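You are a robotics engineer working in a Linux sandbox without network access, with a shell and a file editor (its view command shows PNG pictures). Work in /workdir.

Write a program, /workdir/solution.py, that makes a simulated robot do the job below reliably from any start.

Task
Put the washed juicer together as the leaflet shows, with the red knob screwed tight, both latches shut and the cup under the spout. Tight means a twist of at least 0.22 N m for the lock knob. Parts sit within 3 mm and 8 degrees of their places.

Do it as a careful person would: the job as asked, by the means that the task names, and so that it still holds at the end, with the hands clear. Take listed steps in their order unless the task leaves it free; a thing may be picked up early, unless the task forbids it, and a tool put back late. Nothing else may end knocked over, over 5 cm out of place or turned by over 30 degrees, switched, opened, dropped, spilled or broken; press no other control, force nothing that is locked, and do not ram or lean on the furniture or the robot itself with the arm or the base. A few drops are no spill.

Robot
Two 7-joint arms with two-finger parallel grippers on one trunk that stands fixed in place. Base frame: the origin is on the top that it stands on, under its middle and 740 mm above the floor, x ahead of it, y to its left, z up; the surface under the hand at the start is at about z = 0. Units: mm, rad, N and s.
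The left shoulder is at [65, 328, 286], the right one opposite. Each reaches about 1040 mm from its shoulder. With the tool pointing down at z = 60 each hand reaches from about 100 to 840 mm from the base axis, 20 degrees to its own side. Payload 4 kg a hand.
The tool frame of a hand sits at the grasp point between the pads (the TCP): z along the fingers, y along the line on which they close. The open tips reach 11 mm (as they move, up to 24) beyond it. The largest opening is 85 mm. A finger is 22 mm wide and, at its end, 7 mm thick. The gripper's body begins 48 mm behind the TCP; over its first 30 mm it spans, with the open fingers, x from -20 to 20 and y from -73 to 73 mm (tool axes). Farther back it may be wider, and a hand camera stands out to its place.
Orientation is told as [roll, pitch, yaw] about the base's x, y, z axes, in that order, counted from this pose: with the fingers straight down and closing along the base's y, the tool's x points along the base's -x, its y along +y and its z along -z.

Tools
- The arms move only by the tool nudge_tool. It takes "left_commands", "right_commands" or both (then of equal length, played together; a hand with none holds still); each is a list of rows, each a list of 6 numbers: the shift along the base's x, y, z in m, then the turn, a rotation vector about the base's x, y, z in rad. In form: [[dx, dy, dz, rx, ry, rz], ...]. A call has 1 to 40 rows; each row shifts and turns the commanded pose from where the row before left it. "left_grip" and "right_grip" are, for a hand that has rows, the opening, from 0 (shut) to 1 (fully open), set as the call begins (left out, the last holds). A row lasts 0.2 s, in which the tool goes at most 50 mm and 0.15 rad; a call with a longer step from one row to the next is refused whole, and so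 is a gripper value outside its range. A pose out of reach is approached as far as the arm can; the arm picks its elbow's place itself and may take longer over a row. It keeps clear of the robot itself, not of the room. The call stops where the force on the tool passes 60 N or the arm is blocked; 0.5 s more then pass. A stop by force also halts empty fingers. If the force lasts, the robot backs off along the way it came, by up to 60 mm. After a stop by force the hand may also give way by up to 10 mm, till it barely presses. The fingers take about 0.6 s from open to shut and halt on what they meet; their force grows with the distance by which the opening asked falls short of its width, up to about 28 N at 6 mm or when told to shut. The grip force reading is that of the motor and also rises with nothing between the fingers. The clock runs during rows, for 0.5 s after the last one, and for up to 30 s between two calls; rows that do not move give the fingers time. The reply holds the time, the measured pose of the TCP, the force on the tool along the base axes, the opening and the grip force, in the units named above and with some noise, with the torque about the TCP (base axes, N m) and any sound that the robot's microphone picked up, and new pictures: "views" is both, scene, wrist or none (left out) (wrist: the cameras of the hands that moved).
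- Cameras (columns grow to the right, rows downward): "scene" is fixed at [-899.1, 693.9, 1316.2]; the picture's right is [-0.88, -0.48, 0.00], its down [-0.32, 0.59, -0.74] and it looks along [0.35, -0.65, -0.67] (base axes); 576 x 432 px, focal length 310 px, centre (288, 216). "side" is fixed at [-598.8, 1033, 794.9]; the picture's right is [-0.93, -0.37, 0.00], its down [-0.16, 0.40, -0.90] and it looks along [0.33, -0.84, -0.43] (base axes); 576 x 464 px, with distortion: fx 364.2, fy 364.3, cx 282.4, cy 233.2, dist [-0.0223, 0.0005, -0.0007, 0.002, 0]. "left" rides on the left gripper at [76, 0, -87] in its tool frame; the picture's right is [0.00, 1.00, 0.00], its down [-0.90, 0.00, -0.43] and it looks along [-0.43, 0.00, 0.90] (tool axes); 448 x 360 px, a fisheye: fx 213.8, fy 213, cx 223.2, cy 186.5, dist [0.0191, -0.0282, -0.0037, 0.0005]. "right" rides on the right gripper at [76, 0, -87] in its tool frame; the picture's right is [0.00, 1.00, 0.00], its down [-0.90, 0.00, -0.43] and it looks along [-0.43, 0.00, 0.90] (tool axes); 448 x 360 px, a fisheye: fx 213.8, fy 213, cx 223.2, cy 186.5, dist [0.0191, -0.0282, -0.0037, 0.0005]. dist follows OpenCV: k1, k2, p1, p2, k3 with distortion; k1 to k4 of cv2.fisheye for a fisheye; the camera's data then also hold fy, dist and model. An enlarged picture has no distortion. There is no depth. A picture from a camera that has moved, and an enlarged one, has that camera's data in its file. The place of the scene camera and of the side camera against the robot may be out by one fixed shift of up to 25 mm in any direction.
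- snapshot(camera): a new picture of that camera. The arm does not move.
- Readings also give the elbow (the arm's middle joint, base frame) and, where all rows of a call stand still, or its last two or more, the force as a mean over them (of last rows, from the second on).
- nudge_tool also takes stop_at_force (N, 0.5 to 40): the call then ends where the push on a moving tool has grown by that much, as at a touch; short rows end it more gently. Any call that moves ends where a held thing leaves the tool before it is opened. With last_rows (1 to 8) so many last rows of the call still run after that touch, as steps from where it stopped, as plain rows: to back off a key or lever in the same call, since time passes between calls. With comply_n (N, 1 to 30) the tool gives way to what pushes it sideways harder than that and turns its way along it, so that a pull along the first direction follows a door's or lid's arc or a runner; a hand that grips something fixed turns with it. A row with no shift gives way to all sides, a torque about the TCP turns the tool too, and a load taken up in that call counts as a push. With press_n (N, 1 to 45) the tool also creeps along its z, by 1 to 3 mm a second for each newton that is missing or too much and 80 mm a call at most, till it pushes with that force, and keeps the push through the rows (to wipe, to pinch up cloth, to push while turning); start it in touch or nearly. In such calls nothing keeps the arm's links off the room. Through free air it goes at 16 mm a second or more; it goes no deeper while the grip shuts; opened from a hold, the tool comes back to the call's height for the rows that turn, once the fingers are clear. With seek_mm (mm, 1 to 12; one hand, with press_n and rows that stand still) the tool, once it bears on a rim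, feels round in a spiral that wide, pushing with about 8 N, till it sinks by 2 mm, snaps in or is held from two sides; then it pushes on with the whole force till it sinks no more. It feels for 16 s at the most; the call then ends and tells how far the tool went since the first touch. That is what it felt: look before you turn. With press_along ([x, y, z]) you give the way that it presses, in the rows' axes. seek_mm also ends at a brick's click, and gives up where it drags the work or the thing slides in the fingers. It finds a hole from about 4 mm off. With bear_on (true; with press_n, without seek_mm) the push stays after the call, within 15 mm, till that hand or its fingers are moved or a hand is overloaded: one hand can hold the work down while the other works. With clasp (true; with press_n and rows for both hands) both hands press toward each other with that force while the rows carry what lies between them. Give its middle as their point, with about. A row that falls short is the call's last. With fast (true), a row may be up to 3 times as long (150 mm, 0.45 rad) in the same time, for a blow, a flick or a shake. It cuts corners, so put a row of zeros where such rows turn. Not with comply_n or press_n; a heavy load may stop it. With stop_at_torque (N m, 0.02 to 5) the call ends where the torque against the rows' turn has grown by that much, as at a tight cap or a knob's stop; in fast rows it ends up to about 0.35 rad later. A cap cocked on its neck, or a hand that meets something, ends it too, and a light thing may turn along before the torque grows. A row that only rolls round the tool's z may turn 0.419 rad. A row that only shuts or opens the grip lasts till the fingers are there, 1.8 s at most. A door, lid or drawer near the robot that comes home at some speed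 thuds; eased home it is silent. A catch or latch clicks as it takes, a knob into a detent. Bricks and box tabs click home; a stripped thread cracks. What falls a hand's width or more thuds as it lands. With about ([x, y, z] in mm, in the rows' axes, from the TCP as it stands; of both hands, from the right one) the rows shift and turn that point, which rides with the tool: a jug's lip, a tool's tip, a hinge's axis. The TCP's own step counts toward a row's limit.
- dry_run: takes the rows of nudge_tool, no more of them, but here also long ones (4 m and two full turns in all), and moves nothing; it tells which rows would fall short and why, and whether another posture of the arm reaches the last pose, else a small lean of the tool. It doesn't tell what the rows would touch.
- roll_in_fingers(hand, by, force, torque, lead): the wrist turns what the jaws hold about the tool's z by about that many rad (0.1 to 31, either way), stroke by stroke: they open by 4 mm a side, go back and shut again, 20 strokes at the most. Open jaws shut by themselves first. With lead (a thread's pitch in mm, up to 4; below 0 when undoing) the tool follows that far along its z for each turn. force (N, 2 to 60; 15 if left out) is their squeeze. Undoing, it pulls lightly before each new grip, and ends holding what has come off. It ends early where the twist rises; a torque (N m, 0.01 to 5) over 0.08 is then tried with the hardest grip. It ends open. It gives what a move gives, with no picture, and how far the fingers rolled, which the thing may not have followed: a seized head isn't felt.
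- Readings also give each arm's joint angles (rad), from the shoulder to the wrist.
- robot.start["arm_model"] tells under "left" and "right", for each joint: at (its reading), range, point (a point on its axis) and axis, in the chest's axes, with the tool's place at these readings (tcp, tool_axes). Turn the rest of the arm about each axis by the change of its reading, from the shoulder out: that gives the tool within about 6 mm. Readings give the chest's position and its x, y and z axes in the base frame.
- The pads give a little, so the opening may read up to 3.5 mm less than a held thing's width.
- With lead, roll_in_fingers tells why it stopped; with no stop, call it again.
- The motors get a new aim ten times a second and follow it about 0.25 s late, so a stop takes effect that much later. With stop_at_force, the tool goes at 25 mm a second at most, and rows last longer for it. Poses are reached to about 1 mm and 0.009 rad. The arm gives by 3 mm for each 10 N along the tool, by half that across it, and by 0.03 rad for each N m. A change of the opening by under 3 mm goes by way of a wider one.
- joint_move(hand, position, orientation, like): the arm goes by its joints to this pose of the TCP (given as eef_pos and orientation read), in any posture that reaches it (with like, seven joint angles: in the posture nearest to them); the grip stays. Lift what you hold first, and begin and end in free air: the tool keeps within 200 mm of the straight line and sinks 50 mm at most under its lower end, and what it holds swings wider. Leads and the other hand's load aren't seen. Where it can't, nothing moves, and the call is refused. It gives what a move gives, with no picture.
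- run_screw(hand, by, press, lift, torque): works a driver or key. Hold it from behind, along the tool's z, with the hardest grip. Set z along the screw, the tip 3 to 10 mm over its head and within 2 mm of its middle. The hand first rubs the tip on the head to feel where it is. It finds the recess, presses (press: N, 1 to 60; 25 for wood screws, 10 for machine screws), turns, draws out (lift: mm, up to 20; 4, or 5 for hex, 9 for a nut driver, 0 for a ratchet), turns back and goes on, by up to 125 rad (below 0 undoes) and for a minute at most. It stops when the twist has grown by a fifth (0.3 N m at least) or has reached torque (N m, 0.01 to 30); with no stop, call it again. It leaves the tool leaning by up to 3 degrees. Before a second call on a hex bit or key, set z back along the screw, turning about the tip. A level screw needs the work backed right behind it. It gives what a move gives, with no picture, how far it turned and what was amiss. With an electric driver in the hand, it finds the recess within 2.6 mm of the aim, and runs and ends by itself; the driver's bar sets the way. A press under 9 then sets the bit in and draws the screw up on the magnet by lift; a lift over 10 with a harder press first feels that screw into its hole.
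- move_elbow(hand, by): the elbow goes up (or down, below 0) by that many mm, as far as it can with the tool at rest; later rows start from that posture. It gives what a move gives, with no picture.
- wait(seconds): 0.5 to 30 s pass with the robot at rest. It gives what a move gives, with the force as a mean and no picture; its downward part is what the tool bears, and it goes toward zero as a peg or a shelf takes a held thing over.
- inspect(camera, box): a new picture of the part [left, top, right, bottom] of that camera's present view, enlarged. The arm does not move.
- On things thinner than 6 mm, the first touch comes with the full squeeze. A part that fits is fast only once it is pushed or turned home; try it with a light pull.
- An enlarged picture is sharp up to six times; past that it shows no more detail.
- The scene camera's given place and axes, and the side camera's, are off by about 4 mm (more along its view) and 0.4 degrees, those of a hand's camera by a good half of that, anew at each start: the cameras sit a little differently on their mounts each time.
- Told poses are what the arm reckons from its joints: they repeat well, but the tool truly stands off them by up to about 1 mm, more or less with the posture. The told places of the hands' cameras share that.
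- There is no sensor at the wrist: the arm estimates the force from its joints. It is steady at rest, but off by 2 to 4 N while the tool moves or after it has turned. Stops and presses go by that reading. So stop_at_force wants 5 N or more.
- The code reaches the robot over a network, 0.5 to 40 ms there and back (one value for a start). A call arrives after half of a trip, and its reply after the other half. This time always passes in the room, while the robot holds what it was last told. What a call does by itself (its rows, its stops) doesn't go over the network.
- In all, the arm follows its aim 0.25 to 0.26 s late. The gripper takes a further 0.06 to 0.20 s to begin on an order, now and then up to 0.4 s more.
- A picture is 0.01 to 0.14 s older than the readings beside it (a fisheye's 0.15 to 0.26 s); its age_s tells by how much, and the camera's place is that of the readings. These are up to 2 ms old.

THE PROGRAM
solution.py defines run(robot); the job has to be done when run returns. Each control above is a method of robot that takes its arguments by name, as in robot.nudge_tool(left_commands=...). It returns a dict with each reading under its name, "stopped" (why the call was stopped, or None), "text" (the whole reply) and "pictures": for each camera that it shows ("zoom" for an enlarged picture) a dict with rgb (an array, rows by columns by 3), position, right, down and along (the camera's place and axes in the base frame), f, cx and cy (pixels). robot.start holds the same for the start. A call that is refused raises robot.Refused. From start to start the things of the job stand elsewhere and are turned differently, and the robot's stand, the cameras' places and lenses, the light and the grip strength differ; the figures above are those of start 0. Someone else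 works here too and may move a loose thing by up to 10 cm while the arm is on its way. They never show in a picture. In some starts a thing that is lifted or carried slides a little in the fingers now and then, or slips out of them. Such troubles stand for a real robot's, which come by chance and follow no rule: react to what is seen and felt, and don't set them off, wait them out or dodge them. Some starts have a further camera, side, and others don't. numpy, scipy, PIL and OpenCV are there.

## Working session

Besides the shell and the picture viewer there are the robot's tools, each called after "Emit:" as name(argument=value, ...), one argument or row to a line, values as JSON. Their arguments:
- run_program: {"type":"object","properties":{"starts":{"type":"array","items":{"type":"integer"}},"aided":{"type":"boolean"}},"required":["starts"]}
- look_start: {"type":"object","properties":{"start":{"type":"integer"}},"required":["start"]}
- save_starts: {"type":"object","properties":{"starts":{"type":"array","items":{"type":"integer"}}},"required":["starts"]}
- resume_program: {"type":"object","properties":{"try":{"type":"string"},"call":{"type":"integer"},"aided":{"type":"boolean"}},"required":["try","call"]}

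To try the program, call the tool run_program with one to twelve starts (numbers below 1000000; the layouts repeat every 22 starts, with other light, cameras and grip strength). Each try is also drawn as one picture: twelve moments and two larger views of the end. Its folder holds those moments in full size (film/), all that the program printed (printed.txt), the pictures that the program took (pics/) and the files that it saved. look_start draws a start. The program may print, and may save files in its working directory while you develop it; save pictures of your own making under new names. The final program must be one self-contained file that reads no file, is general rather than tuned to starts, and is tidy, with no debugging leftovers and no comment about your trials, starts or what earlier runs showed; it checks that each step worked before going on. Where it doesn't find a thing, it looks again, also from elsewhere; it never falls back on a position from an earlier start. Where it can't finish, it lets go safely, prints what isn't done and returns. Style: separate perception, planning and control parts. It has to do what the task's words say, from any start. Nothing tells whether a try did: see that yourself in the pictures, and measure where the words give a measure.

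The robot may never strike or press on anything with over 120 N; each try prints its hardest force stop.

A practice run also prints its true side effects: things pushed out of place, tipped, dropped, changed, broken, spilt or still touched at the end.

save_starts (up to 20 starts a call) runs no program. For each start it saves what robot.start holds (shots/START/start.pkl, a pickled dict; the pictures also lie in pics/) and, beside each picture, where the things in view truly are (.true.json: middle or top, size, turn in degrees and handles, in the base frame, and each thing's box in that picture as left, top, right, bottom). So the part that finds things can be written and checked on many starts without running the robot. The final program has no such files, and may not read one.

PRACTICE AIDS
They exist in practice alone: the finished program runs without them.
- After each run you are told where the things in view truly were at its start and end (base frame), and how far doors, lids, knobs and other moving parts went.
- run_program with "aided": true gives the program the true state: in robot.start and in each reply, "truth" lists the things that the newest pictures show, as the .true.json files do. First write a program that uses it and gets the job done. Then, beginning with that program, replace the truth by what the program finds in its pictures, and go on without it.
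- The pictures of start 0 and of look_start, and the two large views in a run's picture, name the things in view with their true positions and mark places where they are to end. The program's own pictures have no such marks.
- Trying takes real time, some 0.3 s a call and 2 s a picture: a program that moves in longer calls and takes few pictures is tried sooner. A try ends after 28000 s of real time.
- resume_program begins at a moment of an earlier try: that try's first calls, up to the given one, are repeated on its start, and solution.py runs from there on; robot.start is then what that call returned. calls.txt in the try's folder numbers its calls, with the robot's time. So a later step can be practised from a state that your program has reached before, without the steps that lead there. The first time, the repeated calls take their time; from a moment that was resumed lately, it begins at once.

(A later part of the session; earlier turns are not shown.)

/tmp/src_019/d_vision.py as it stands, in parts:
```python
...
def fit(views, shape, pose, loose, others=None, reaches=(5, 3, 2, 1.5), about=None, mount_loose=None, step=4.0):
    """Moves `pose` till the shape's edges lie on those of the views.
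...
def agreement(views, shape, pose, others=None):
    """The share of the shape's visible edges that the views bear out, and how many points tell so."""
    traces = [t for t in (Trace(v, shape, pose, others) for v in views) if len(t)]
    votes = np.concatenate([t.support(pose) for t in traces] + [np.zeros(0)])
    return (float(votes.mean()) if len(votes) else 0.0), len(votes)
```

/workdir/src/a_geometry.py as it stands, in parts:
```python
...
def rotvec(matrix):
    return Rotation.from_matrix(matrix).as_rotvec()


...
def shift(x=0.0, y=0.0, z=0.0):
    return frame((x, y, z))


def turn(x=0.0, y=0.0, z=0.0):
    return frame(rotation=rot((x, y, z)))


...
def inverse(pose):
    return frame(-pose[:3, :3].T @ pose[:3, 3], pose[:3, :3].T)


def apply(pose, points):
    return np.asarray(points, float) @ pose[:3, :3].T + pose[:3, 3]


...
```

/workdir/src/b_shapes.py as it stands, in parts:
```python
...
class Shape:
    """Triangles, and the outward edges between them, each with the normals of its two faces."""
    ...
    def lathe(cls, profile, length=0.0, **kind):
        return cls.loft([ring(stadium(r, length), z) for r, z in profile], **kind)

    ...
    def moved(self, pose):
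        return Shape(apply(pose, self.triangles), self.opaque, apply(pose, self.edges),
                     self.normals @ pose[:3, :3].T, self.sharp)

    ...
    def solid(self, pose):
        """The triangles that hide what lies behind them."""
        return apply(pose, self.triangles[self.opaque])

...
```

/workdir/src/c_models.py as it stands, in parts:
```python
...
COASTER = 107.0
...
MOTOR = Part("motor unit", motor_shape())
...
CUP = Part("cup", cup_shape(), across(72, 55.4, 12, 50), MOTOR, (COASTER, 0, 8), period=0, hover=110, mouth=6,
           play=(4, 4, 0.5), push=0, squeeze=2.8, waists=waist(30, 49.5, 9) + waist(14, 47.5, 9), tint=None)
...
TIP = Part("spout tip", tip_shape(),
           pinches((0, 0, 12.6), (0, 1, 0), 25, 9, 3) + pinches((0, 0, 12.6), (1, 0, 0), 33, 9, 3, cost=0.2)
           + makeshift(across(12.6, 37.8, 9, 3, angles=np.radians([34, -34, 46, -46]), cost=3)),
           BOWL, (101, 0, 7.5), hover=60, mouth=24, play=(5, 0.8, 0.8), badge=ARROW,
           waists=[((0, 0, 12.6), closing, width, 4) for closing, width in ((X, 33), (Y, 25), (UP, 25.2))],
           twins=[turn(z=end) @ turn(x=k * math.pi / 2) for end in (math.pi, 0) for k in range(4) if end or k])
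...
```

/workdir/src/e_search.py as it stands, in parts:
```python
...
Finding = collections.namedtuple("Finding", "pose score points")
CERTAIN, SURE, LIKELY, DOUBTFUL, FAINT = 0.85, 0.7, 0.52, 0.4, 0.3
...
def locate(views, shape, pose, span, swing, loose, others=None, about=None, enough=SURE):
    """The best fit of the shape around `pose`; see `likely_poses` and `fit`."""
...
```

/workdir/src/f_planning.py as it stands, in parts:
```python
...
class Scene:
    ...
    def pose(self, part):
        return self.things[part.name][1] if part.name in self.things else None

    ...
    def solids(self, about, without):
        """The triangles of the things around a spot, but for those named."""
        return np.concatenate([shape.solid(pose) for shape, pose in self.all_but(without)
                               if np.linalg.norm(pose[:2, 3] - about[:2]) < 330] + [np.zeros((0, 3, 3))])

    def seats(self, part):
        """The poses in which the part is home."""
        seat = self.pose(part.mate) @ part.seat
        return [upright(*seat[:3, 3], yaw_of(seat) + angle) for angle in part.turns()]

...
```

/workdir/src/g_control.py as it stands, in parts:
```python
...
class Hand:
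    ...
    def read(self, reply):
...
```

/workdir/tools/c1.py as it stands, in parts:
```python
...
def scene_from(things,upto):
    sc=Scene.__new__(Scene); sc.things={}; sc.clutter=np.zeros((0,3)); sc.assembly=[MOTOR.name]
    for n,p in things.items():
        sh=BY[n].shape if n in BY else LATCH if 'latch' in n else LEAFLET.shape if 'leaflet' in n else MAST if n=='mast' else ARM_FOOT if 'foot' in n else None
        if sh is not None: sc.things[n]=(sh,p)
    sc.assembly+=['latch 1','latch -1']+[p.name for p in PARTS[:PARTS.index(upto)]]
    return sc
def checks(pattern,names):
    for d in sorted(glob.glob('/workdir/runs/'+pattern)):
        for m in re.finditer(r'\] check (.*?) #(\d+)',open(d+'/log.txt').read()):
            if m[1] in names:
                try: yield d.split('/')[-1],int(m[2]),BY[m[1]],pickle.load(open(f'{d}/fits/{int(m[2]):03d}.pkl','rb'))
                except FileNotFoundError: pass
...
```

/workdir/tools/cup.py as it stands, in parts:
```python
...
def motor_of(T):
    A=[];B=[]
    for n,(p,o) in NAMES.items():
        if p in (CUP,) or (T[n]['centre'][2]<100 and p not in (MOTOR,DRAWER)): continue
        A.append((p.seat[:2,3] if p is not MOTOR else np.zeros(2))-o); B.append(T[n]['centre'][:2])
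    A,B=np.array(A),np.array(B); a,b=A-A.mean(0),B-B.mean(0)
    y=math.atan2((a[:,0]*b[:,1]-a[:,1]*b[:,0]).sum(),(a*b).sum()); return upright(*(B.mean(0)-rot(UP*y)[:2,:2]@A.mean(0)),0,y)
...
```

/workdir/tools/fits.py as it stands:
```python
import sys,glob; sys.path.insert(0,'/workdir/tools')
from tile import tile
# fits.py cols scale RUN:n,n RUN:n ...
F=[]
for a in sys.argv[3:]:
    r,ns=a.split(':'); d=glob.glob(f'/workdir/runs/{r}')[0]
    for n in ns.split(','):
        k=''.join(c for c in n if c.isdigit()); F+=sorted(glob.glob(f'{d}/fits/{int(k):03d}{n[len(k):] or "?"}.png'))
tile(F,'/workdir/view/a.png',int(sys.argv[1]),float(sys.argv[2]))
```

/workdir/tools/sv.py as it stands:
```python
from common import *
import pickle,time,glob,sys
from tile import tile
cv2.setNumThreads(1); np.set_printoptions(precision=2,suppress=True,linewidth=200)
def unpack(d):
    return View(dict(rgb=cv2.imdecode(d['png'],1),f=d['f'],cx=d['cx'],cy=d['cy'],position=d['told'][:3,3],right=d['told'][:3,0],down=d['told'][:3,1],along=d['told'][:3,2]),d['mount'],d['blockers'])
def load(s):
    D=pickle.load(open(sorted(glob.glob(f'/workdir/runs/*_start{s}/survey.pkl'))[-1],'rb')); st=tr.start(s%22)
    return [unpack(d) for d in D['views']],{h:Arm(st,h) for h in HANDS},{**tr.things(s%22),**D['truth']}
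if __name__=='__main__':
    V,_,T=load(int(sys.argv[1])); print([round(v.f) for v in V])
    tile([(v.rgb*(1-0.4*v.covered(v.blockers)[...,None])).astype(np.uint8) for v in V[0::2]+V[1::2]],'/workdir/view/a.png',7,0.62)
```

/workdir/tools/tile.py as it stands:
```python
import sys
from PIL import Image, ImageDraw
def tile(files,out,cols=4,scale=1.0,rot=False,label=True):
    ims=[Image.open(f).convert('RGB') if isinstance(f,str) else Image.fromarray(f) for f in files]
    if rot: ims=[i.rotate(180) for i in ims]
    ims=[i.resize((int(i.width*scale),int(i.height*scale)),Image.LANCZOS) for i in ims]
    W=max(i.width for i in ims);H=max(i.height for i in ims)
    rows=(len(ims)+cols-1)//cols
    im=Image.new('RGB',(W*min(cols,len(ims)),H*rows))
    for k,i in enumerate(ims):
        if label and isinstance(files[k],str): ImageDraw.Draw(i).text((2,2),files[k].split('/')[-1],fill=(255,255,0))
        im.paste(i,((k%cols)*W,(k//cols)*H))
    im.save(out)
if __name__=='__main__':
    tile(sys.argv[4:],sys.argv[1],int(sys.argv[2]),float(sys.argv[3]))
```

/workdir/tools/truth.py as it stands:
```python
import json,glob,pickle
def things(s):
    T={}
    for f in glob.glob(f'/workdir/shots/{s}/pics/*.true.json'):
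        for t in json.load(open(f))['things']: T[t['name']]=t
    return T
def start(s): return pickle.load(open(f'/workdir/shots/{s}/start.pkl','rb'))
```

```bash
cd /workdir; cd tools; export OMP_NUM_THREADS=1 OPENBLAS_NUM_THREADS=1; cat cup.py; timeout 200 python3 cup.py '02[3567]*' | cut -c1-200; cd ..; for r in 025_start89 027_start127 026_start111; do echo $r; grep -v "^      \." runs/$r/log.txt | awk '/plan cup/{p=1} /plan bowl/{p=0} p' | cut -c1-200; done
```

```text
from common import *
import glob,json,re,pickle
np.set_printoptions(precision=1,suppress=True,linewidth=200)
def motor_of(T):
    A=[];B=[]
    for n,(p,o) in NAMES.items():
        if p in (CUP,) or (T[n]['centre'][2]<100 and p not in (MOTOR,DRAWER)): continue
        A.append((p.seat[:2,3] if p is not MOTOR else np.zeros(2))-o); B.append(T[n]['centre'][:2])
    A,B=np.array(A),np.array(B); a,b=A-A.mean(0),B-B.mean(0)
    y=math.atan2((a[:,0]*b[:,1]-a[:,1]*b[:,0]).sum(),(a*b).sum()); return upright(*(B.mean(0)-rot(UP*y)[:2,:2]@A.mean(0)),0,y)
for d in sorted(glob.glob('/workdir/runs/'+sys.argv[1])):
    S=open(d+'/log.txt').read(); L=re.findall('^TRUTH (.*)',S,re.M)
    if not L: continue
    T=json.loads(L[-1])
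    if T['food pusher']['centre'][2]<190: continue
    M=motor_of(T); c=apply(inverse(M),T['tasting cup']['centre'])[:2]-(107,0); dr=apply(inverse(M),T['pulp drawer']['centre'])[:2]-(0,-125.6)
    ck=re.findall(r'check cup #(\d+) .*? (s[\d.]+) .*(err\[.*?\]) .* (\[[^\]]*\]) ([\d.]+)',S)[-1]
    T0=pickle.load(open(f'{d}/fits/{int(ck[0]):03d}.pkl','rb'))['truth']
    print(d[-12:],'end',c,round(np.linalg.norm(c),1),'drawer',dr,'| check',*ck[1:],'| cup moved',np.subtract(T['tasting cup']['centre'],T0['tasting cup']['centre'])[:2],'motor',np.subtract(T['juicer motor unit']['centre'],T0['juicer motor unit']['centre'])[:2])
/023_start66 end [-1.2  0.1] 1.2 drawer [0.8 0.3] | check s0.72 err[ 0.16 -0.08 -0.39] [1.94 1.04 0.35] 1.980 | cup moved [0. 0.] motor [0. 0.]
/023_start68 end [ 1.7 -0.5] 1.8 drawer [ 0.8 -1. ] | check s0.81 err[-0.5  -0.32  1.  ] [ 1.89 -0.35  0.07] 1.606 | cup moved [ 0. -1.] motor [1. 0.]
/023_start70 end [-0.5 -0.7] 0.9 drawer [0.1 0.5] | check s0.88 err[ 0.53 -0.34  0.9 ] [-0.96  0.61  0.37] 1.146 | cup moved [0. 0.] motor [0. 0.]
/023_start72 end [1.6 1.5] 2.2 drawer [-0.2  0.2] | check s0.55 err[-2.16  1.27 -0.53] [ 0.1  -2.18 -1.34] 1.566 | cup moved [0. 0.] motor [0. 0.]
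/023_start73 end [-0.3 -1.1] 1.1 drawer [0.4 0.4] | check s0.83 err[ 0.59 -0.19 -0.03] [ 1.81 -0.01  0.25] 1.583 | cup moved [0. 0.] motor [0. 0.]
/023_start75 end [-1.4  0.4] 1.5 drawer [-0.2  0.5] | check s0.68 err[-0.21 -0.28 -1.65] [ 0.22 -2.83 -1.14] 2.069 | cup moved [0. 0.] motor [0. 0.]
/023_start77 end [ 1.2 -1.3] 1.8 drawer [0.5 0.2] | check s0.81 err[0.13 0.7  1.09] [-1.14 -0.45  0.21] 1.025 | cup moved [0. 0.] motor [0. 1.]
/023_start78 end [-0.4  0.5] 0.7 drawer [-0.6 -0.3] | check s0.85 err[ 1.56 -0.92  2.75] [-0.74 -1.37  1.17] 1.900 | cup moved [0. 0.] motor [0. 0.]
/023_start82 end [-1.8 -0.4] 1.8 drawer [ 0.6 -0.3] | check s0.84 err[-0.9   0.45  0.54] [ 1.08 -2.52  0.39] 2.212 | cup moved [1. 1.] motor [1. 0.]
/023_start85 end [ 0.5 -0.6] 0.8 drawer [ 0.3 -0.2] | check s0.74 err[-0.38  1.72 -0.45] [-0.14 -0.48 -0.26] 0.650 | cup moved [1. 0.] motor [0. 0.]
025_start101 end [0.6 0.9] 1.1 drawer [ 0.3 -1.3] | check s0.78 err[ 0.49 -1.1   1.77] [-0.5  -1.55  0.42] 1.571 | cup moved [0. 0.] motor [0. 0.]
025_start102 end [-0.8 -0. ] 0.8 drawer [-0.4  0.8] | check s0.66 err[-1.29  0.26 -0.55] [ 1.38  2.52 -0.61] 1.844 | cup moved [0. 0.] motor [0. 0.]
025_start106 end [ 1.7 -1.4] 2.2 drawer [-0.3 -0.9] | check s0.57 err[-0.44  0.65  0.29] [ 2.62  1.56 -1.4 ] 1.978 | cup moved [0. 0.] motor [0. 0.]
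025_start108 end [-1.3  0.2] 1.3 drawer [0.5 0.3] | check s0.61 err[-1.97  1.27 -2.07] [-0.02 -2.37 -1.85] 1.997 | cup moved [0. 0.] motor [0. 0.]
025_start109 end [-1.   0.1] 1.0 drawer [0.5 0.7] | check s0.83 err[-1.41 -0.58  1.74] [1.22 2.69 0.1 ] 2.292 | cup moved [0. 0.] motor [0. 0.]
/025_start89 end [3.1 1.9] 3.7 drawer [-0.3  0.6] | check s0.56 err[ 0.48 -1.4   0.5 ] [ 2.09 -2.42 -0.18] 1.820 | cup moved [0. 0.] motor [-1. -1.]
/025_start91 end [-1.7  0.9] 1.9 drawer [-1.   0.2] | check s0.88 err[ 0.7  -0.53  0.2 ] [ 2.   -1.8   0.22] 2.168 | cup moved [0. 0.] motor [0. 0.]
/025_start93 end [ 0.9 -0. ] 0.9 drawer [0.7 0.8] | check s0.77 err[ 0.26 -1.09 -0.2 ] [-0.56 -1.59 -0.13] 1.367 | cup moved [0. 0.] motor [0. 0.]
/025_start96 end [0.1 0.4] 0.4 drawer [0.3 0.4] | check s0.75 err[-0.03  0.34  0.02] [ 0.59 -0.59 -0.14] 0.902 | cup moved [0. 0.] motor [0. 0.]
/025_start98 end [ 0.5 -1.2] 1.3 drawer [0.5 0.5] | check s0.79 err[-0.45 -0.16  0.  ] [-1.47 -0.03 -0.1 ] 1.184 | cup moved [0. 0.] motor [0. 0.]
026_start103 end [-0.6 -1. ] 1.2 drawer [ 0.5 -0.8] | check s0.79 err[-1.31 -0.81  0.27] [ 0.64 -0.28  0.31] 0.852 | cup moved [1. 0.] motor [1. 1.]
026_start105 end [-0.6  0. ] 0.6 drawer [0. 0.] | check s0.83 err[-0.29  0.25  0.88] [ 0.54 -1.49  0.43] 1.549 | cup moved [0. 0.] motor [0. 0.]
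026_start110 end [-1.6  1. ] 1.9 drawer [-0.2  0. ] | check s0.81 err[ 0.03  0.36 -1.01] [ 1.    1.05 -0.08] 1.450 | cup moved [0. 0.] motor [0. 0.]
026_start111 end [2.2 1.6] 2.7 drawer [-0.4  0.6] | check s0.58 err[ 1.78 -2.24 -0.25] [ 0.84 -1.68 -0.35] 0.818 | cup moved [0. 0.] motor [-1. -1.]
026_start113 end [-0.8  1. ] 1.3 drawer [-0.1  1.3] | check s0.86 err[0.08 0.03 1.46] [ 1.45 -1.79  0.4 ] 2.009 | cup moved [0. 0.] motor [0. 0.]
026_start114 end [1.5 0.6] 1.6 drawer [-0.1  0. ] | check s0.84 err[ 0.14 -1.21  0.72] [-1.6  -1.55 -0.15] 1.600 | cup moved [0. 0.] motor [0. 0.]
026_start115 end [ 0.6 -0.8] 1.0 drawer [0.1 0.6] | check s0.81 err[-0.28 -0.99  0.1 ] [-1.4  -0.65  0.06] 1.335 | cup moved [0. 0.] motor [0. 0.]
026_start116 end [ 1.2 -0.7] 1.4 drawer [0.1 0.3] | check s0.76 err[-0.98 -0.23  0.25] [-0.02 -1.33 -0.05] 1.414 | cup moved [0. 1.] motor [0. 0.]
026_start117 end [-1.6  0.9] 1.8 drawer [0.1 0.5] | check s0.47 err[0.12 1.8  0.28] [ 2.93 -1.86 -0.08] 1.820 | cup moved [0. 0.] motor [0. 0.]
026_start118 end [1.5 0.8] 1.7 drawer [0.7 0.6] | check s0.75 err[-0.1   0.27 -0.24] [ 2.   -0.97 -0.3 ] 2.313 | cup moved [0. 0.] motor [0. 0.]
026_start119 end [-0.8  0.7] 1.1 drawer [0.7 0.4] | check s0.76 err[0.17 0.83 0.14] [ 1.16 -2.03  0.31] 1.880 | cup moved [0. 0.] motor [0. 0.]
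027_start122 end [-0.3  1.2] 1.2 drawer [-0.6  0.4] | check s0.55 err[ 0.5   1.13 -1.08] [ 2.08 -0.1  -1.27] 1.723 | cup moved [0. 0.] motor [0. 0.]
027_start123 end [1.9 1. ] 2.1 drawer [-0.6  0.6] | check s0.84 err[-1.87  0.62 -0.19] [-1.14 -0.94 -0.01] 1.326 | cup moved [0. 0.] motor [0. 0.]
027_start126 end [ 0.9 -0.6] 1.1 drawer [-0.1 -0.3] | check s0.77 err[-0.26  0.15  0.39] [-0.66  1.14 -0.04] 1.116 | cup moved [0. 0.] motor [1. 0.]
027_start127 end [3.9 0.4] 3.9 drawer [-0.2  0.7] | check s0.38 err[-0.91  2.61 -0.29] [-1.19 -1.9  -0.19] 1.791 | cup moved [0. 0.] motor [0. 0.]
025_start89
[83 t155 c43] plan cup right 79.400 [ 33.59 -33.59  82.27] [ 2.85 -2.85 78.98] [-0.35  0.35 -0.87] 55.400 [[ -0.07   0.09 110.  ]] 71.400 True
[87 t163 c43] revisit lock knob #10 at[  80.37 -516.27    0.  ] s0.76 n63 err[ 1.37 -0.27  0.  ] yaw0.0 tilt0.0/0 age0
[88 t163 c43] sight cup #11 at[ 155.26 -434.33   -0.36] s0.79 n467 err[ 0.14  0.64 -0.36] yaw0.0 tilt0.2/0 age0
[90 t165 c44] sight cup #12 at[ 155.41 -433.82   -0.47] s0.80 n531 err[ 0.28  1.18 -0.47] yaw0.0 tilt0.2/0 age0
[92 t169 c44] shut 54.700 55.400 9.200
[94 t171 c44] load cup #13 at[ 188.36 -467.57   82.08] s0.66 n497 err[-0.5   0.74 -0.92] yaw0.0 tilt0.5/0 age0 slid [-0.48 -0.12  0.31] [-0.36  0.09  0.09] 54.700
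[97 t179 c46] load cup #14 at[ 318.03 -141.08  115.75] s0.73 n484 err[ 0.88 -2.89 -3.26] yaw0.0 tilt1.7/0 age0 slid [-1.88 -0.41  3.29] [-0.01  1.94  0.09] 54.700
[99 t179 c46] assembly motor unit #15 at[ 320.68 -247.41    0.1 ] s0.70 n975 err[-0.48  0.4   0.11] yaw0.4 tilt0.0/0 age0
[99 t179 c46] mate motor unit #15 at[ 320.65 -247.4     0.06] s0.73 n1132 err[-0.47  0.37  0.07] yaw0.4 tilt0.1/0 age0
[99 t179 c46] aim 3.704 0.029
[101 t187 c46] in cup #15 at[ 317.79 -139.72    7.51] s0.00 n0 err[ 0.81 -2.83 -2.49] yaw0.0 tilt0.1/2 age0 [-0.27  0.51 -0.67] [-1.3 -0.7 -0.3]  
[106 t191 c48] assembly motor unit #16 at[ 320.77 -247.88    0.61] s0.66 n1061 err[-0.25 -0.17  0.59] yaw0.2 tilt0.1/0 age0
[106 t191 c48] check cup #17 at[ 317.06 -138.06    8.53] s0.56 n728 err[ 0.48 -1.4   0.5 ] yaw0.0 tilt2.0/0 age0 [ 2.09 -2.42 -0.18] 1.820 0.035
027_start127
[115 t216 c65] plan cup right 79.400 [ 0.  0. 95.] [ 0.99 -0.99 79.94] [-0.12  0.12 -0.98] 55.400 [[  0.18  -0.09 110.  ]] 71.400 True
[120 t234 c66] revisit bowl #16 at[ 455.5  -449.13    0.  ] s0.81 n434 err[ 0.44  0.99 -0.5 ] yaw-0.2 tilt0.0/0 age0
[121 t234 c66] sight cup #17 at[ 246.8  -517.08   -0.06] s0.74 n493 err[-0.11  0.96 -0.06] yaw0.0 tilt0.1/0 age0
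[123 t235 c66] sight cup #18 at[ 246.54 -517.29    0.18] s0.71 n553 err[-0.36  0.75  0.18] yaw0.0 tilt0.1/0 age0
[127 t241 c66] shut 54.700 55.400 6.000
[129 t242 c67] load cup #19 at[ 245.87 -516.27   93.99] s0.74 n504 err[-0.7   1.46 -0.02] yaw0.0 tilt0.7/0 age0 slid [-0.49 -0.3   1.2 ] [-0.15 -0.63  0.15] 54.700
[130 t247 c68] MISHAP the cup slipped out of the fingers
[142 t263 c69] revisit motor unit #19 at[ 402.83 -202.23    0.  ] s0.81 n950 err[0.17 0.53 0.  ] yaw-0.4 tilt0.0/0 age0
[142 t263 c69] revisit bowl #19 at[ 455.02 -449.36    0.  ] s0.80 n1036 err[-0.01  0.7  -0.5 ] yaw-0.1 tilt0.0/0 age0
[142 t263 c69] revisit coupling #19 at[ 137.47 -131.72    0.  ] s0.76 n80 err[-0.53  0.28 -0.  ] yaw9.8 tilt0.0/0 age0
[142 t263 c69] revisit lock knob #19 at[ 175.87 -252.96    0.  ] s0.70 n57 err[-0.13  0.04  0.  ] yaw0.0 tilt0.0/0 age0
[142 t263 c72] found cup #19 at[ 403.23 -314.7     0.  ] s0.56 n120 err[212.23 192.3   15.  ] yaw0.0 tilt0.0/86 age0 0.000
[142 t263 c73] found cup #19 at[ 232.01 -501.73   23.01] s0.81 n249 err[1.38 1.14 1.5 ] yaw0.0 tilt85.0/86 age0 1.484
[142 t263 c77] found cup #19 at[ 409.6  -316.31   80.67] s0.59 n108 err[218.6  190.69  15.67] yaw0.0 tilt180.0/86 age0 3.142
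[142 t263 c78] plan cup right 71.500 [32.32  3.37 89.27] [-12.13   0.    10.75] [ 0.97 -0.    0.26] 47.500 [array([ 0.,  0., 70.])] 71.400 False
[146 t279 c79] sight cup #20 at[ 229.67 -502.01   19.36] s0.76 n569 err[-0.83  0.89 -0.91] yaw0.0 tilt83.2/86 age0
[148 t281 c79] sight cup #21 at[ 232.42 -501.99   22.14] s0.63 n703 err[1.78 0.89 0.61] yaw0.0 tilt85.0/86 age0
[152 t286 c79] shut 47.100 47.500 7.600
[154 t288 c81] load cup #22 at[ 260.79 -498.85  110.51] s0.66 n573 err[-1.83 -0.26 -1.21] yaw0.0 tilt85.3/86 age0 slid [-3.9  -0.39  2.6 ] [ 0.18  0.18 -0.41] 47.100
[157 t296 c82] load cup #23 at[485.07   0.22 415.15] s0.61 n607 err[0.96 3.61 0.57] yaw0.0 tilt54.2/55 age0 slid [-4.63 -0.56  3.11] [ 0.37  0.29 -0.13] 47.100
[163 t310 c82] shut 55.300 55.400 7.300
[168 t319 c84] load cup #24 at[484.44  -5.3  413.58] s0.67 n573 err[-0.46 -0.   -1.18] yaw0.0 tilt56.2/56 age0 slid [-1.55 -0.71  5.74] [-1.77  0.24 -0.48] 55.300
[170 t324 c85] load cup #25 at[493.54 -43.7   69.86] s0.68 n598 err[-1.05  1.98 -0.14] yaw0.0 tilt0.7/0 age0 slid [-2.15 -0.57  5.32] [-2.12 -0.29 -0.36] 54.700
[176 t332 c85] sight cup #26 at[496.09 -45.88  -0.78] s0.73 n660 err[-0.8   1.01 -0.79] yaw0.0 tilt0.2/0 age0
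[176 t332 c85] plan cup left 79.400 [ 0.  0. 95.] [ 1.38  2.39 79.58] [-0.17 -0.3  -0.94] 55.400 [[  0.18  -0.09 110.  ]] 71.400 True
[179 t337 c85] revisit basket #26 at[639.42   4.48   0.  ] s0.78 n116 err[-1.58  1.48 -0.  ] yaw5.9 tilt0.0/0 age0
[179 t337 c86] revisit feed dish #26 at[364.67   8.61   0.  ] s0.51 n144 err[-0.33  0.61  0.  ] yaw0.0 tilt0.0/0 age0
[180 t337 c86] sight cup #27 at[496.84 -47.33   0.57] s0.74 n462 err[-0.3  -0.01  0.57] yaw0.0 tilt0.5/0 age0
[182 t338 c86] sight cup #28 at[496.74 -47.32   0.36] s0.77 n517 err[-0.1  -0.12  0.36] yaw0.0 tilt0.4/0 age0
[184 t342 c86] shut 55.300 55.400 7.700
[186 t344 c87] load cup #29 at[494.77 -45.83  95.82] s0.63 n433 err[-0.97  0.91 -0.2 ] yaw0.0 tilt1.8/1 age0 slid [-0.61 -0.12 -0.4 ] [-1.51 -0.21 -1.4 ] 55.300
[189 t349 c88] load cup #30 at[ 410.87 -303.33  115.48] s0.65 n442 err[-0.24  2.77 -1.57] yaw0.0 tilt2.7/1 age0 slid [-1.83 -0.31  1.15] [-0.99 -2.95 -0.96] 55.300
[191 t349 c89] assembly motor unit #31 at[ 402.52 -201.55    0.17] s0.62 n761 err[0.02 0.92 0.13] yaw-0.0 tilt0.1/0 age0
[191 t349 c89] mate motor unit #31 at[ 402.56 -201.52    0.26] s0.63 n890 err[0.05 0.92 0.2 ] yaw-0.1 tilt0.1/0 age0
[191 t349 c89] aim 2.936 0.048
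[195 t359 c89] in cup #31 at[ 409.27 -307.88    7.35] s0.00 n0 err[-0.54  3.11 -2.65] yaw0.0 tilt0.3/3 age0 [-0.25  0.38 -0.73] [0.3 1.8 0.8]  
[200 t362 c90] assembly motor unit #32 at[ 402.05 -201.84    0.01] s0.58 n755 err[-0.44  0.74  0.02] yaw-0.2 tilt0.1/0 age0
[200 t362 c91] check cup #33 at[ 409.21 -310.86    7.71] s0.38 n658 err[-0.91  2.61 -0.29] yaw0.0 tilt0.7/0 age0 [-1.19 -1.9  -0.19] 1.791 0.012
026_start111
[78 t158 c71] plan cup right 79.400 [ 33.59 -33.59  82.27] [ 2.85 -2.85 78.98] [-0.35  0.35 -0.87] 55.400 [[ -0.13   0.17 110.  ]] 64.400 True
[82 t168 c71] revisit lock knob #8 at[  80.57 -517.06    0.  ] s0.80 n61 err[ 1.57 -1.06  0.  ] yaw0.0 tilt0.0/0 age0
[83 t168 c72] sight cup #9 at[ 155.75 -434.96   -0.27] s0.78 n463 err[ 0.67 -0.01 -0.27] yaw0.0 tilt0.1/0 age0
[85 t169 c72] sight cup #10 at[ 155.85 -434.87    0.03] s0.76 n522 err[0.71 0.14 0.03] yaw0.0 tilt0.2/0 age0
[89 t174 c72] shut 55.200 55.400 7.200
[91 t176 c73] load cup #11 at[ 190.18 -466.96   80.99] s0.74 n485 err[-0.7   0.79 -1.02] yaw0.0 tilt1.3/1 age0 slid [-0.2   0.18  1.5 ] [ 0.55  0.32 -1.13] 55.200
[94 t185 c75] load cup #12 at[ 319.8  -141.94  117.33] s0.75 n494 err[ 1.62 -1.    0.33] yaw0.0 tilt0.3/0 age0 slid [-1.44  0.28  1.65] [ 0.    0.27 -1.73] 55.200
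[96 t185 c76] assembly motor unit #13 at[ 322.34 -247.65    0.34] s0.70 n983 err[1.13 0.14 0.39] yaw0.4 tilt0.1/0 age0
[96 t185 c76] mate motor unit #13 at[ 322.31 -247.61    0.35] s0.72 n1138 err[1.13 0.13 0.4 ] yaw0.4 tilt0.1/0 age0
[96 t185 c76] aim 1.985 0.005
[100 t195 c76] in cup #13 at[ 319.9  -139.84    7.93] s0.00 n0 err[ 1.72 -0.9  -0.07] yaw0.0 tilt0.3/0 age0 [-0.22  0.7  -0.6 ] [ 2.1 -0.5  2.5]  
[105 t199 c78] assembly motor unit #14 at[ 321.75 -248.97    0.3 ] s0.65 n1040 err[ 0.73 -1.23  0.27] yaw-0.0 tilt0.1/0 age0
[105 t199 c79] check cup #15 at[ 319.48 -140.15    7.77] s0.58 n722 err[ 1.78 -2.24 -0.25] yaw0.0 tilt1.6/0 age0 [ 0.84 -1.68 -0.35] 0.818 0.028
```

```bash
cd /workdir/tools; cat sc.py common.py | cut -c1-200; cat > c2.py <<'E'
from c1 import *
exec(open('cup.py').read().split('for d in')[0].split('np.set_print')[1].split('\n',1)[1])
import json
RIM=Shape.lathe([(36,0),(36,11),(33,11),(33,8)]).moved(shift(COASTER))
E=collections.defaultdict(list)
last={}
for run,n,part,D in checks(sys.argv[1],['cup']): last[run]=D
for run,D in last.items():
    L=re.findall('^TRUTH (.*)',open(f'/workdir/runs/{run}/log.txt').read(),re.M)
    if not L: continue
    T=json.loads(L[-1])
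    if T['food pusher']['centre'][2]<190: continue
    true=apply(inverse(motor_of(T)),T['tasting cup']['centre'])[:2]-(107,0)
    V=[unpack(v) for v in D['views']]; sc=scene_from(D['things'],CUP); motor=sc.pose(MOTOR); seat=sc.seats(CUP)[0]; out={}
    others=sc.solids(seat[:3,3],[CUP.name])
    def off(p,m): return apply(inverse(m),apply(p,(0,0,40)))[:2]-(107,0)
    out['old']=off(D['result'][0],motor),D['result'][1]
    for tag,W,loose in (('tight',V,(4,4,.3,.002,.002,0)),('close',V[1:],(4,4,.3,.002,.002,0)),('closez',V[1:],(4,4,1,.004,.004,0))):
        f=locate(W,CUP.shape,seat,6,0,loose,others,enough=.9); out[tag]=off(f.pose,motor),f.score
        if tag!='tight':
            m=fit(W,RIM,motor,(1.5,1.5,.3,0,0,0),np.concatenate([sc.solids(seat[:3,3],[CUP.name,MOTOR.name]),CUP.shape.solid(f.pose)]),(4,3,2,1.5)); out[tag+'R']=off(f.pose,m),agreement(W,RIM,m)[0]
    print(run[-8:],true.round(1),' | '.join(f'{k} {(o-true).round(1)} {s:.2f}' for k,(o,s) in out.items()),flush=True)
    for k,(o,s) in out.items(): E[k].append(o-true)
for k,v in E.items(): print(k,np.mean(v,0).round(2),np.std(v,0).round(2),np.linalg.norm(v,axis=1).max().round(1))
E
export OMP_NUM_THREADS=1 OPENBLAS_NUM_THREADS=1; timeout 500 python3 c2.py '02[567]*' | cut -c1-220
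```

```text
from sv import *
def load_scan(f):
    D=pickle.load(open(f,'rb')); s=int(f.split('start')[-1].split('/')[0].split('_')[0]); st=tr.start(s%22)
    return [unpack(d) for d in D['views']],{h:Arm(st,h) for h in HANDS},{**tr.things(s%22),**D['truth']},D
def overlay(v,shape,pose,others=None,im=None):
    im=v.rgb.copy() if im is None else im; t=Trace(v,shape,pose,others)
    if len(t):
        for p,s in zip(t.drawn(pose)[1],t.support(pose)): cv2.circle(im,(int(round(p[0])),int(round(p[1]))),1 if len(sys.argv)>9 else 0,(0,255,255) if s>.5 else (255,0,255),-1)
    return im
import sys; sys.path[:0]=['/workdir/src','/workdir/tools']
from f_planning import *
import truth as tr
NAMES={'juicer motor unit':(MOTOR,(-28,36.5)),'juice bowl':(BOWL,(-18,40)),'pulp drawer':(DRAWER,(0,13)),'tasting cup':(CUP,(0,0)),'lock knob':(KNOB,(0,0)),'drive coupling':(COUPLING,(0,0)),'mesh bask
def tpose(t,off=(0,0)): return upright(*t['centre'][:2],t['foot_top_z'][0] if 'foot_top_z' in t else 0,math.radians(t['yaw']))@shift(*off)
def fill(sc,T):
    for n,t in T.items():
        if n in NAMES: sc.put(NAMES[n][0],tpose(t,NAMES[n][1]))
        elif 'leaflet' in n: sc.things[n]=(LEAFLET.shape,tpose(t)); sc.wall=t['centre'][0]+100
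    M=sc.pose(MOTOR)
    if 'juicer leaflet' not in sc.things:
        sc.things['juicer leaflet']=(LEAFLET.shape,upright(M[0,3]+270,M[1,3]-210,0,-math.pi/2)); sc.wall=max(M[0,3]+370,700)
    for s in(1,-1): sc.put_latch(s,LATCH_OPEN)
    sc.mark_out_table(); sc.busy='right'
def scene_of(s):
    st=tr.start(s); sc=Scene({h:Arm(st,h) for h in HANDS}); fill(sc,tr.things(s))
    sc.idle={h:sc.rest_balls(h) for h in HANDS}; return sc
start101 [0.6 0.9] old [0.5 0.3] 0.78 | tight [0.3 0.4] 0.76 | close [0.3 0.4] 0.71 | closeR [0.2 0.4] 0.48 | closez [0.3 0.4] 0.71 | closezR [0.2 0.4] 0.49
start102 [-0.8 -0. ] old [-0.9  0.4] 0.66 | tight [-1.   0.7] 0.79 | close [-1.   0.8] 0.76 | closeR [-0.6  0.7] 0.27 | closez [-0.9  0.6] 0.78 | closezR [-0.5  0.5] 0.27
start106 [ 1.7 -1.4] old [-0.5  0.7] 0.57 | tight [0.3 0.5] 0.78 | close [0.3 0.4] 0.76 | closeR [0.2 0.5] 0.59 | closez [0.7 0.4] 0.71 | closezR [0.6 0.4] 0.59
start108 [-1.3  0.2] old [ 0.6 -0. ] 0.61 | tight [-0.6  0.2] 0.81 | close [-0.6  0.2] 0.82 | closeR [-0.6  0.2] 0.27 | closez [-0.6  0.2] 0.81 | closezR [-0.6  0.2] 0.27
start109 [-1.   0.1] old [-1.3 -0.1] 0.83 | tight [-0.5  0. ] 0.80 | close [-0.5 -0. ] 0.86 | closeR [-0.4 -0.1] 0.34 | closez [-0.5 -0.1] 0.86 | closezR [-0.4 -0.2] 0.34
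_start89 [3.1 1.9] old [-1.5 -0.9] 0.56 | tight [-0.4 -0.6] 0.69 | close [-0.4 -0.7] 0.69 | closeR [-0.4 -0.7] 0.66 | closez [-0.4 -0.7] 0.69 | closezR [-0.4 -0.7] 0.66
_start91 [-1.7  0.9] old [-0.6 -0.8] 0.88 | tight [ 0.1 -0.8] 0.82 | close [ 0.2 -0.8] 0.82 | closeR [ 0.3 -0.8] 0.25 | closez [ 0.2 -0.8] 0.81 | closezR [ 0.3 -0.8] 0.25
_start93 [ 0.9 -0. ] old [ 0.5 -0.1] 0.77 | tight [ 0.2 -0.1] 0.76 | close [ 0.2 -0.1] 0.68 | closeR [ 0.3 -0.2] 0.63 | closez [ 0.4 -0.1] 0.73 | closezR [ 0.4 -0.2] 0.63
_start96 [0.1 0.4] old [0.7 0. ] 0.75 | tight [0.7 0. ] 0.75 | close [0.7 0. ] 0.75 | closeR [0.7 0. ] 0.68 | closez [0.6 0. ] 0.74 | closezR [0.6 0. ] 0.68
_start98 [ 0.5 -1.2] old [0.6 0.6] 0.79 | tight [0.4 0.7] 0.78 | close [0.4 0.7] 0.72 | closeR [0.4 0.7] 0.54 | closez [0.5 0.7] 0.77 | closezR [0.5 0.7] 0.54
start103 [-0.6 -1. ] old [-0.3  0.7] 0.79 | tight [-0.5  0.9] 0.79 | close [-0.5  0.9] 0.80 | closeR [-0.4  0.9] 0.23 | closez [-0.4  0.8] 0.81 | closezR [-0.4  0.8] 0.23
start105 [-0.6  0. ] old [-0.4  1.1] 0.83 | tight [-0.1  1.2] 0.83 | close [-0.1  1.2] 0.82 | closeR [0.1 1. ] 0.28 | closez [-0.1  1.2] 0.82 | closezR [0.1 1. ] 0.27
start110 [-1.6  1. ] old [ 0.  -0.9] 0.81 | tight [ 0.  -0.7] 0.81 | close [ 0.  -0.7] 0.83 | closeR [ 0.1 -0.8] 0.33 | closez [ 0.1 -0.8] 0.83 | closezR [ 0.1 -0.8] 0.33
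start111 [2.2 1.6] old [-1.5 -1.5] 0.58 | tight [-0.5 -1.2] 0.72 | close [-0.5 -1.2] 0.69 | closeR [-0.5 -1.3] 0.63 | closez [-0.5 -1.3] 0.68 | closezR [-0.5 -1.3] 0.62
start113 [-0.8  1. ] old [-1.1 -0.5] 0.86 | tight [-0.6 -0.4] 0.82 | close [-0.6 -0.4] 0.79 | closeR [-0.5 -0.4] 0.25 | closez [-0.6 -0.4] 0.80 | closezR [-0.5 -0.5] 0.25
start114 [1.5 0.6] old [ 0.2 -0.2] 0.84 | tight [-0.4  0.1] 0.77 | close [-0.4  0.1] 0.72 | closeR [-0.4  0.1] 0.62 | closez [-0.2  0.2] 0.74 | closezR [-0.2  0.2] 0.62
start115 [ 0.6 -0.8] old [ 0.2 -0.3] 0.81 | tight [-0.  -0.2] 0.80 | close [-0.  -0.2] 0.74 | closeR [-0.1 -0.3] 0.58 | closez [ 0.2 -0.2] 0.77 | closezR [ 0.1 -0.3] 0.58
start116 [ 1.2 -0.7] old [0.1 1. ] 0.76 | tight [0.1 1. ] 0.75 | close [0.1 1. ] 0.73 | closeR [0.1 1. ] 0.65 | closez [0.1 1. ] 0.74 | closezR [0.1 1. ] 0.65
start117 [-1.6  0.9] old [-0.3 -0.5] 0.47 | tight [-0.1  0.4] 0.83 | close [-0.1  0.4] 0.82 | closeR [0.3 0.5] 0.39 | closez [0.  0.3] 0.81 | closezR [0.4 0.4] 0.39
start118 [1.5 0.8] old [0.1 0.9] 0.75 | tight [0.1 0.9] 0.75 | close [0.1 0.9] 0.75 | closeR [0.1 0.9] 0.67 | closez [0.  0.9] 0.75 | closezR [0.  0.9] 0.68
start119 [-0.8  0.7] old [-1.  -0.5] 0.76 | tight [-0.3 -0.4] 0.75 | close [-0.3 -0.4] 0.74 | closeR [-0.4 -0.4] 0.31 | closez [-0.3 -0.4] 0.74 | closezR [-0.4 -0.4] 0.31
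start122 [-0.3  1.2] old [-0.2 -0.2] 0.55 | tight [-0.4  0.3] 0.80 | close [-0.4  0.4] 0.81 | closeR [-0.5  0.3] 0.36 | closez [-0.5  0.3] 0.81 | closezR [-0.5  0.2] 0.35
start123 [1.9 1. ] old [-0.6 -1.3] 0.84 | tight [-0.7 -1.4] 0.84 | close [-0.7 -1.4] 0.79 | closeR [-0.7 -1.4] 0.55 | closez [-0.6 -1.4] 0.78 | closezR [-0.6 -1.4] 0.55
start126 [ 0.9 -0.6] old [0.2 0.2] 0.77 | tight [-0.   0.2] 0.75 | close [-0.   0.2] 0.74 | closeR [-0.1  0.2] 0.57 | closez [-0.   0.2] 0.75 | closezR [-0.   0.2] 0.57
start127 [3.9 0.4] old [-2.1 -0.6] 0.38 | tight [-0.4 -0.4] 0.74 | close [-0.4 -0.4] 0.67 | closeR [-0.4 -0.3] 0.50 | closez [-0.2 -0. ] 0.74 | closezR [-0.2 -0. ] 0.50
old [-0.35 -0.09] [0.75 0.7 ] 2.2
tight [-0.17  0.06] [0.39 0.67] 1.6
close [-0.17  0.06] [0.38 0.68] 1.6
closeR [-0.14  0.03] [0.37 0.67] 1.6
closez [-0.11  0.04] [0.41 0.66] 1.5
closezR [-0.08  0.01] [0.4  0.65] 1.6
```

```bash
cd /workdir; python3 tools/fits.py 3 1 027_start127:30,33b,32b 025_start89:14,17b 026_start105:16b; ls view | head -3
```

```text
a.png
b.png
layouts.png
```

```bash
cd /workdir/tools; cat > c3.py <<'E'
from c1 import *
def v1(V,seat,others,span,reaches):
    best=Finding(seat,0,0)
    for short,roll in itertools.product((0,4,8,13,19),(0,-.12,.12)):
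        if best.score<CERTAIN:
            about=seat@shift(*TIP.middle+(short,0,0))@turn(x=roll); s=about@shift(*-TIP.middle)
            if span: f=locate(V,TIP.shape,s,span,0,(2,2,.8,.08,.02,.03),others,about,CERTAIN)
            else:
                p=fit(V,TIP.shape,s,(5,.8,.8,.08,.03,.04),others,reaches,about); f=Finding(p,*agreement(V,TIP.shape,p,others))
            best=f if f.score>best.score+.04 else best
    return best
for run,n,part,D in checks(sys.argv[1],['spout tip']):
    V=[unpack(v) for v in D['views']]; sc=scene_from(D['things'],TIP); seat=sc.seats(TIP)[0]; others=sc.solids(seat[:3,3],[TIP.name]); out=[]
    for f in (Finding(*D['result']),v1(V[1:],seat,others,0,(7,4,2.5,1.5)),v1(V[1:],seat,others,3,0)):
        r=inverse(seat@shift(*TIP.middle))@f.pose@shift(*TIP.middle)
        out.append(f"s{f.score:.2f} {r[:3,3].round(1)} r{math.degrees(rotvec(r[:3,:3])[0]):.1f}")
    print(run[-8:],D['truth']['spout tip']['tilt'],' | '.join(out),flush=True)
E
export OMP_NUM_THREADS=1 OPENBLAS_NUM_THREADS=1; timeout 500 python3 c3.py '02[567]*' | cut -c1-220
```

```text
start101 1 s0.44 [1.2 0.5 1.1] r1.2 | s0.97 [1.2 1.4 1.2] r0.8 | s0.97 [1.2 1.4 1.2] r0.8
start102 0 s0.88 [0.2 0.2 0.7] r-0.4 | s0.99 [0.2 0.2 0.7] r-0.4 | s0.99 [0.2 0.2 0.7] r-0.4
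start105 2 s0.98 [-0.2  0.2 -0.7] r0.6 | s0.99 [-0.2  0.2 -0.7] r0.6 | s0.99 [-0.2  0.2 -0.7] r0.6
start106 5 s0.93 [-0.1  0.4  0.7] r-1.6 | s0.95 [-0.1  0.4  0.7] r-1.7 | s0.95 [-0.1  0.4  0.7] r-1.7
start108 7 s0.92 [-0.5 -0.5  0.2] r0.9 | s0.94 [-0.5 -0.5  0.2] r1.0 | s0.94 [-0.5 -0.5  0.2] r1.0
start109 4 s0.98 [ 0.6 -1.1  0.3] r0.1 | s0.99 [ 0.6 -1.1  0.3] r0.1 | s0.99 [ 0.6 -1.1  0.3] r0.1
_start89 1 s0.93 [-0.1  1.6  0.1] r7.0 | s0.94 [-0.1  1.6  0.1] r7.1 | s0.94 [-0.1  1.6  0.1] r7.1
_start89 4 s0.97 [ 0.2  0.2 -0.2] r-2.7 | s0.97 [ 0.2  0.2 -0.2] r-2.8 | s0.97 [ 0.2  0.2 -0.2] r-2.8
_start91 6 s0.94 [-0.5  0.4  0.4] r-0.8 | s0.97 [-0.5  0.4  0.4] r-0.8 | s0.97 [-0.5  0.4  0.4] r-0.8
_start93 4 s0.96 [ 0.9 -0.4  0.9] r-0.3 | s0.97 [ 0.9 -0.4  0.8] r-0.4 | s0.97 [ 1.  -0.4  0.9] r0.2
_start96 1 s0.95 [-0.3  0.3 -0.3] r-3.5 | s0.98 [-0.3  0.2 -0.2] r-3.5 | s0.98 [-0.3  0.2 -0.2] r-3.5
_start98 1 s0.89 [-0.1 -0.1 -0.2] r4.1 | s0.92 [-0.1 -0.  -0.2] r4.4 | s0.92 [-0.1 -0.  -0.2] r4.4
start103 2 s0.98 [-0.3 -0.1 -0.8] r1.5 | s1.00 [-0.3 -0.1 -0.8] r1.6 | s1.00 [-0.3 -0.1 -0.8] r1.6
start105 7 s0.97 [ 0.3  0.5 -0.2] r-1.8 | s0.98 [ 0.3  0.5 -0.2] r-1.9 | s0.98 [ 0.3  0.5 -0.2] r-1.9
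start110 1 s0.85 [-0.2  0.1  0.3] r-1.2 | s0.87 [-0.2  0.1  0.3] r-1.3 | s0.87 [-0.2  0.1  0.3] r-1.3
start111 7 s0.47 [-0.2  0.1 -0.2] r0.6 | s0.50 [-0.2  0.  -0.2] r-0.1 | s0.96 [-1.8  0.6 -0.1] r4.7
start113 1 s0.95 [-0.2 -0.2  0.4] r3.4 | s0.97 [-0.2 -0.2  0.3] r3.5 | s0.97 [-0.2 -0.2  0.3] r3.5
start114 4 s0.88 [-0.2 -0.7  0.2] r0.6 | s0.91 [-0.2 -0.7  0.2] r0.6 | s0.91 [-0.2 -0.7  0.2] r0.5
start115 1 s0.96 [ 0.5  1.4 -0.2] r6.6 | s0.99 [ 0.5  1.4 -0.3] r6.7 | s0.99 [ 0.5  1.4 -0.2] r6.7
start115 6 s0.99 [ 1.1 -0.4  0. ] r5.7 | s0.99 [ 1.1 -0.4 -0. ] r5.8 | s0.98 [ 1.1 -0.4 -0. ] r5.7
start116 1 s0.98 [0.9 0.  0.3] r-1.2 | s0.98 [0.9 0.  0.3] r-1.2 | s0.99 [0.9 0.  0.3] r-1.2
start117 1 s0.90 [-0.   0.4 -0.2] r3.6 | s0.94 [-0.   0.4 -0.2] r3.7 | s0.94 [-0.   0.4 -0.2] r3.8
start118 0 s0.96 [-0.2  0.  -0.4] r0.2 | s0.97 [-0.2  0.  -0.4] r0.2 | s0.97 [-0.2  0.  -0.4] r0.2
start119 0 s0.84 [-0.2  0.6 -0.7] r5.2 | s0.93 [-0.2  0.7 -0.8] r5.3 | s0.93 [-0.2  0.7 -0.8] r5.3
start121 0 s0.94 [0.4 0.9 0.3] r3.4 | s0.94 [0.4 0.9 0.3] r3.6 | s0.94 [0.4 0.9 0.3] r3.6
start122 1 s0.46 [-0.1 -0.4  0.4] r2.9 | s0.89 [ 0.  -0.7  0.3] r5.5 | s0.89 [ 0.1 -0.7  0.2] r5.5
start123 8 s0.99 [0.4 0.3 0.1] r0.6 | s0.99 [0.4 0.3 0.1] r0.5 | s0.99 [0.4 0.3 0.1] r0.5
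start125 8 s0.37 [ 0.5 -0.4 -0.2] r-0.8 | s0.98 [ 0.4 -2.  -0.3] r-3.3 | s0.98 [ 0.4 -2.  -0.3] r-3.3
start126 0 s0.99 [ 0.1  1.7 -0.1] r5.3 | s0.99 [ 0.1  1.7 -0.1] r5.4 | s0.99 [ 0.1  1.7 -0.1] r5.4
start127 2 s0.95 [-0.  -1.2  0.1] r-0.3 | s0.98 [-0.  -1.2  0.1] r-0.4 | s0.97 [-0.  -1.3  0.1] r-0.4
start129 1 s0.95 [-0.  -0.9  0.2] r-7.3 | s0.96 [-0.  -0.9  0.2] r-7.4 | s0.96 [-0.  -0.9  0.2] r-7.4
start129 4 s0.22 [-0.1 -0.2 -0.1] r0.7 | s0.23 [-0.1 -0.2 -0. ] r0.6 | s0.93 [-1.8 -2.4 -0.3] r-6.6
start130 1 s0.90 [-0.4 -0.5  0.5] r-0.1 | s0.91 [-0.4 -0.5  0.5] r-0.1 | s0.91 [-0.4 -0.5  0.5] r-0.2
```

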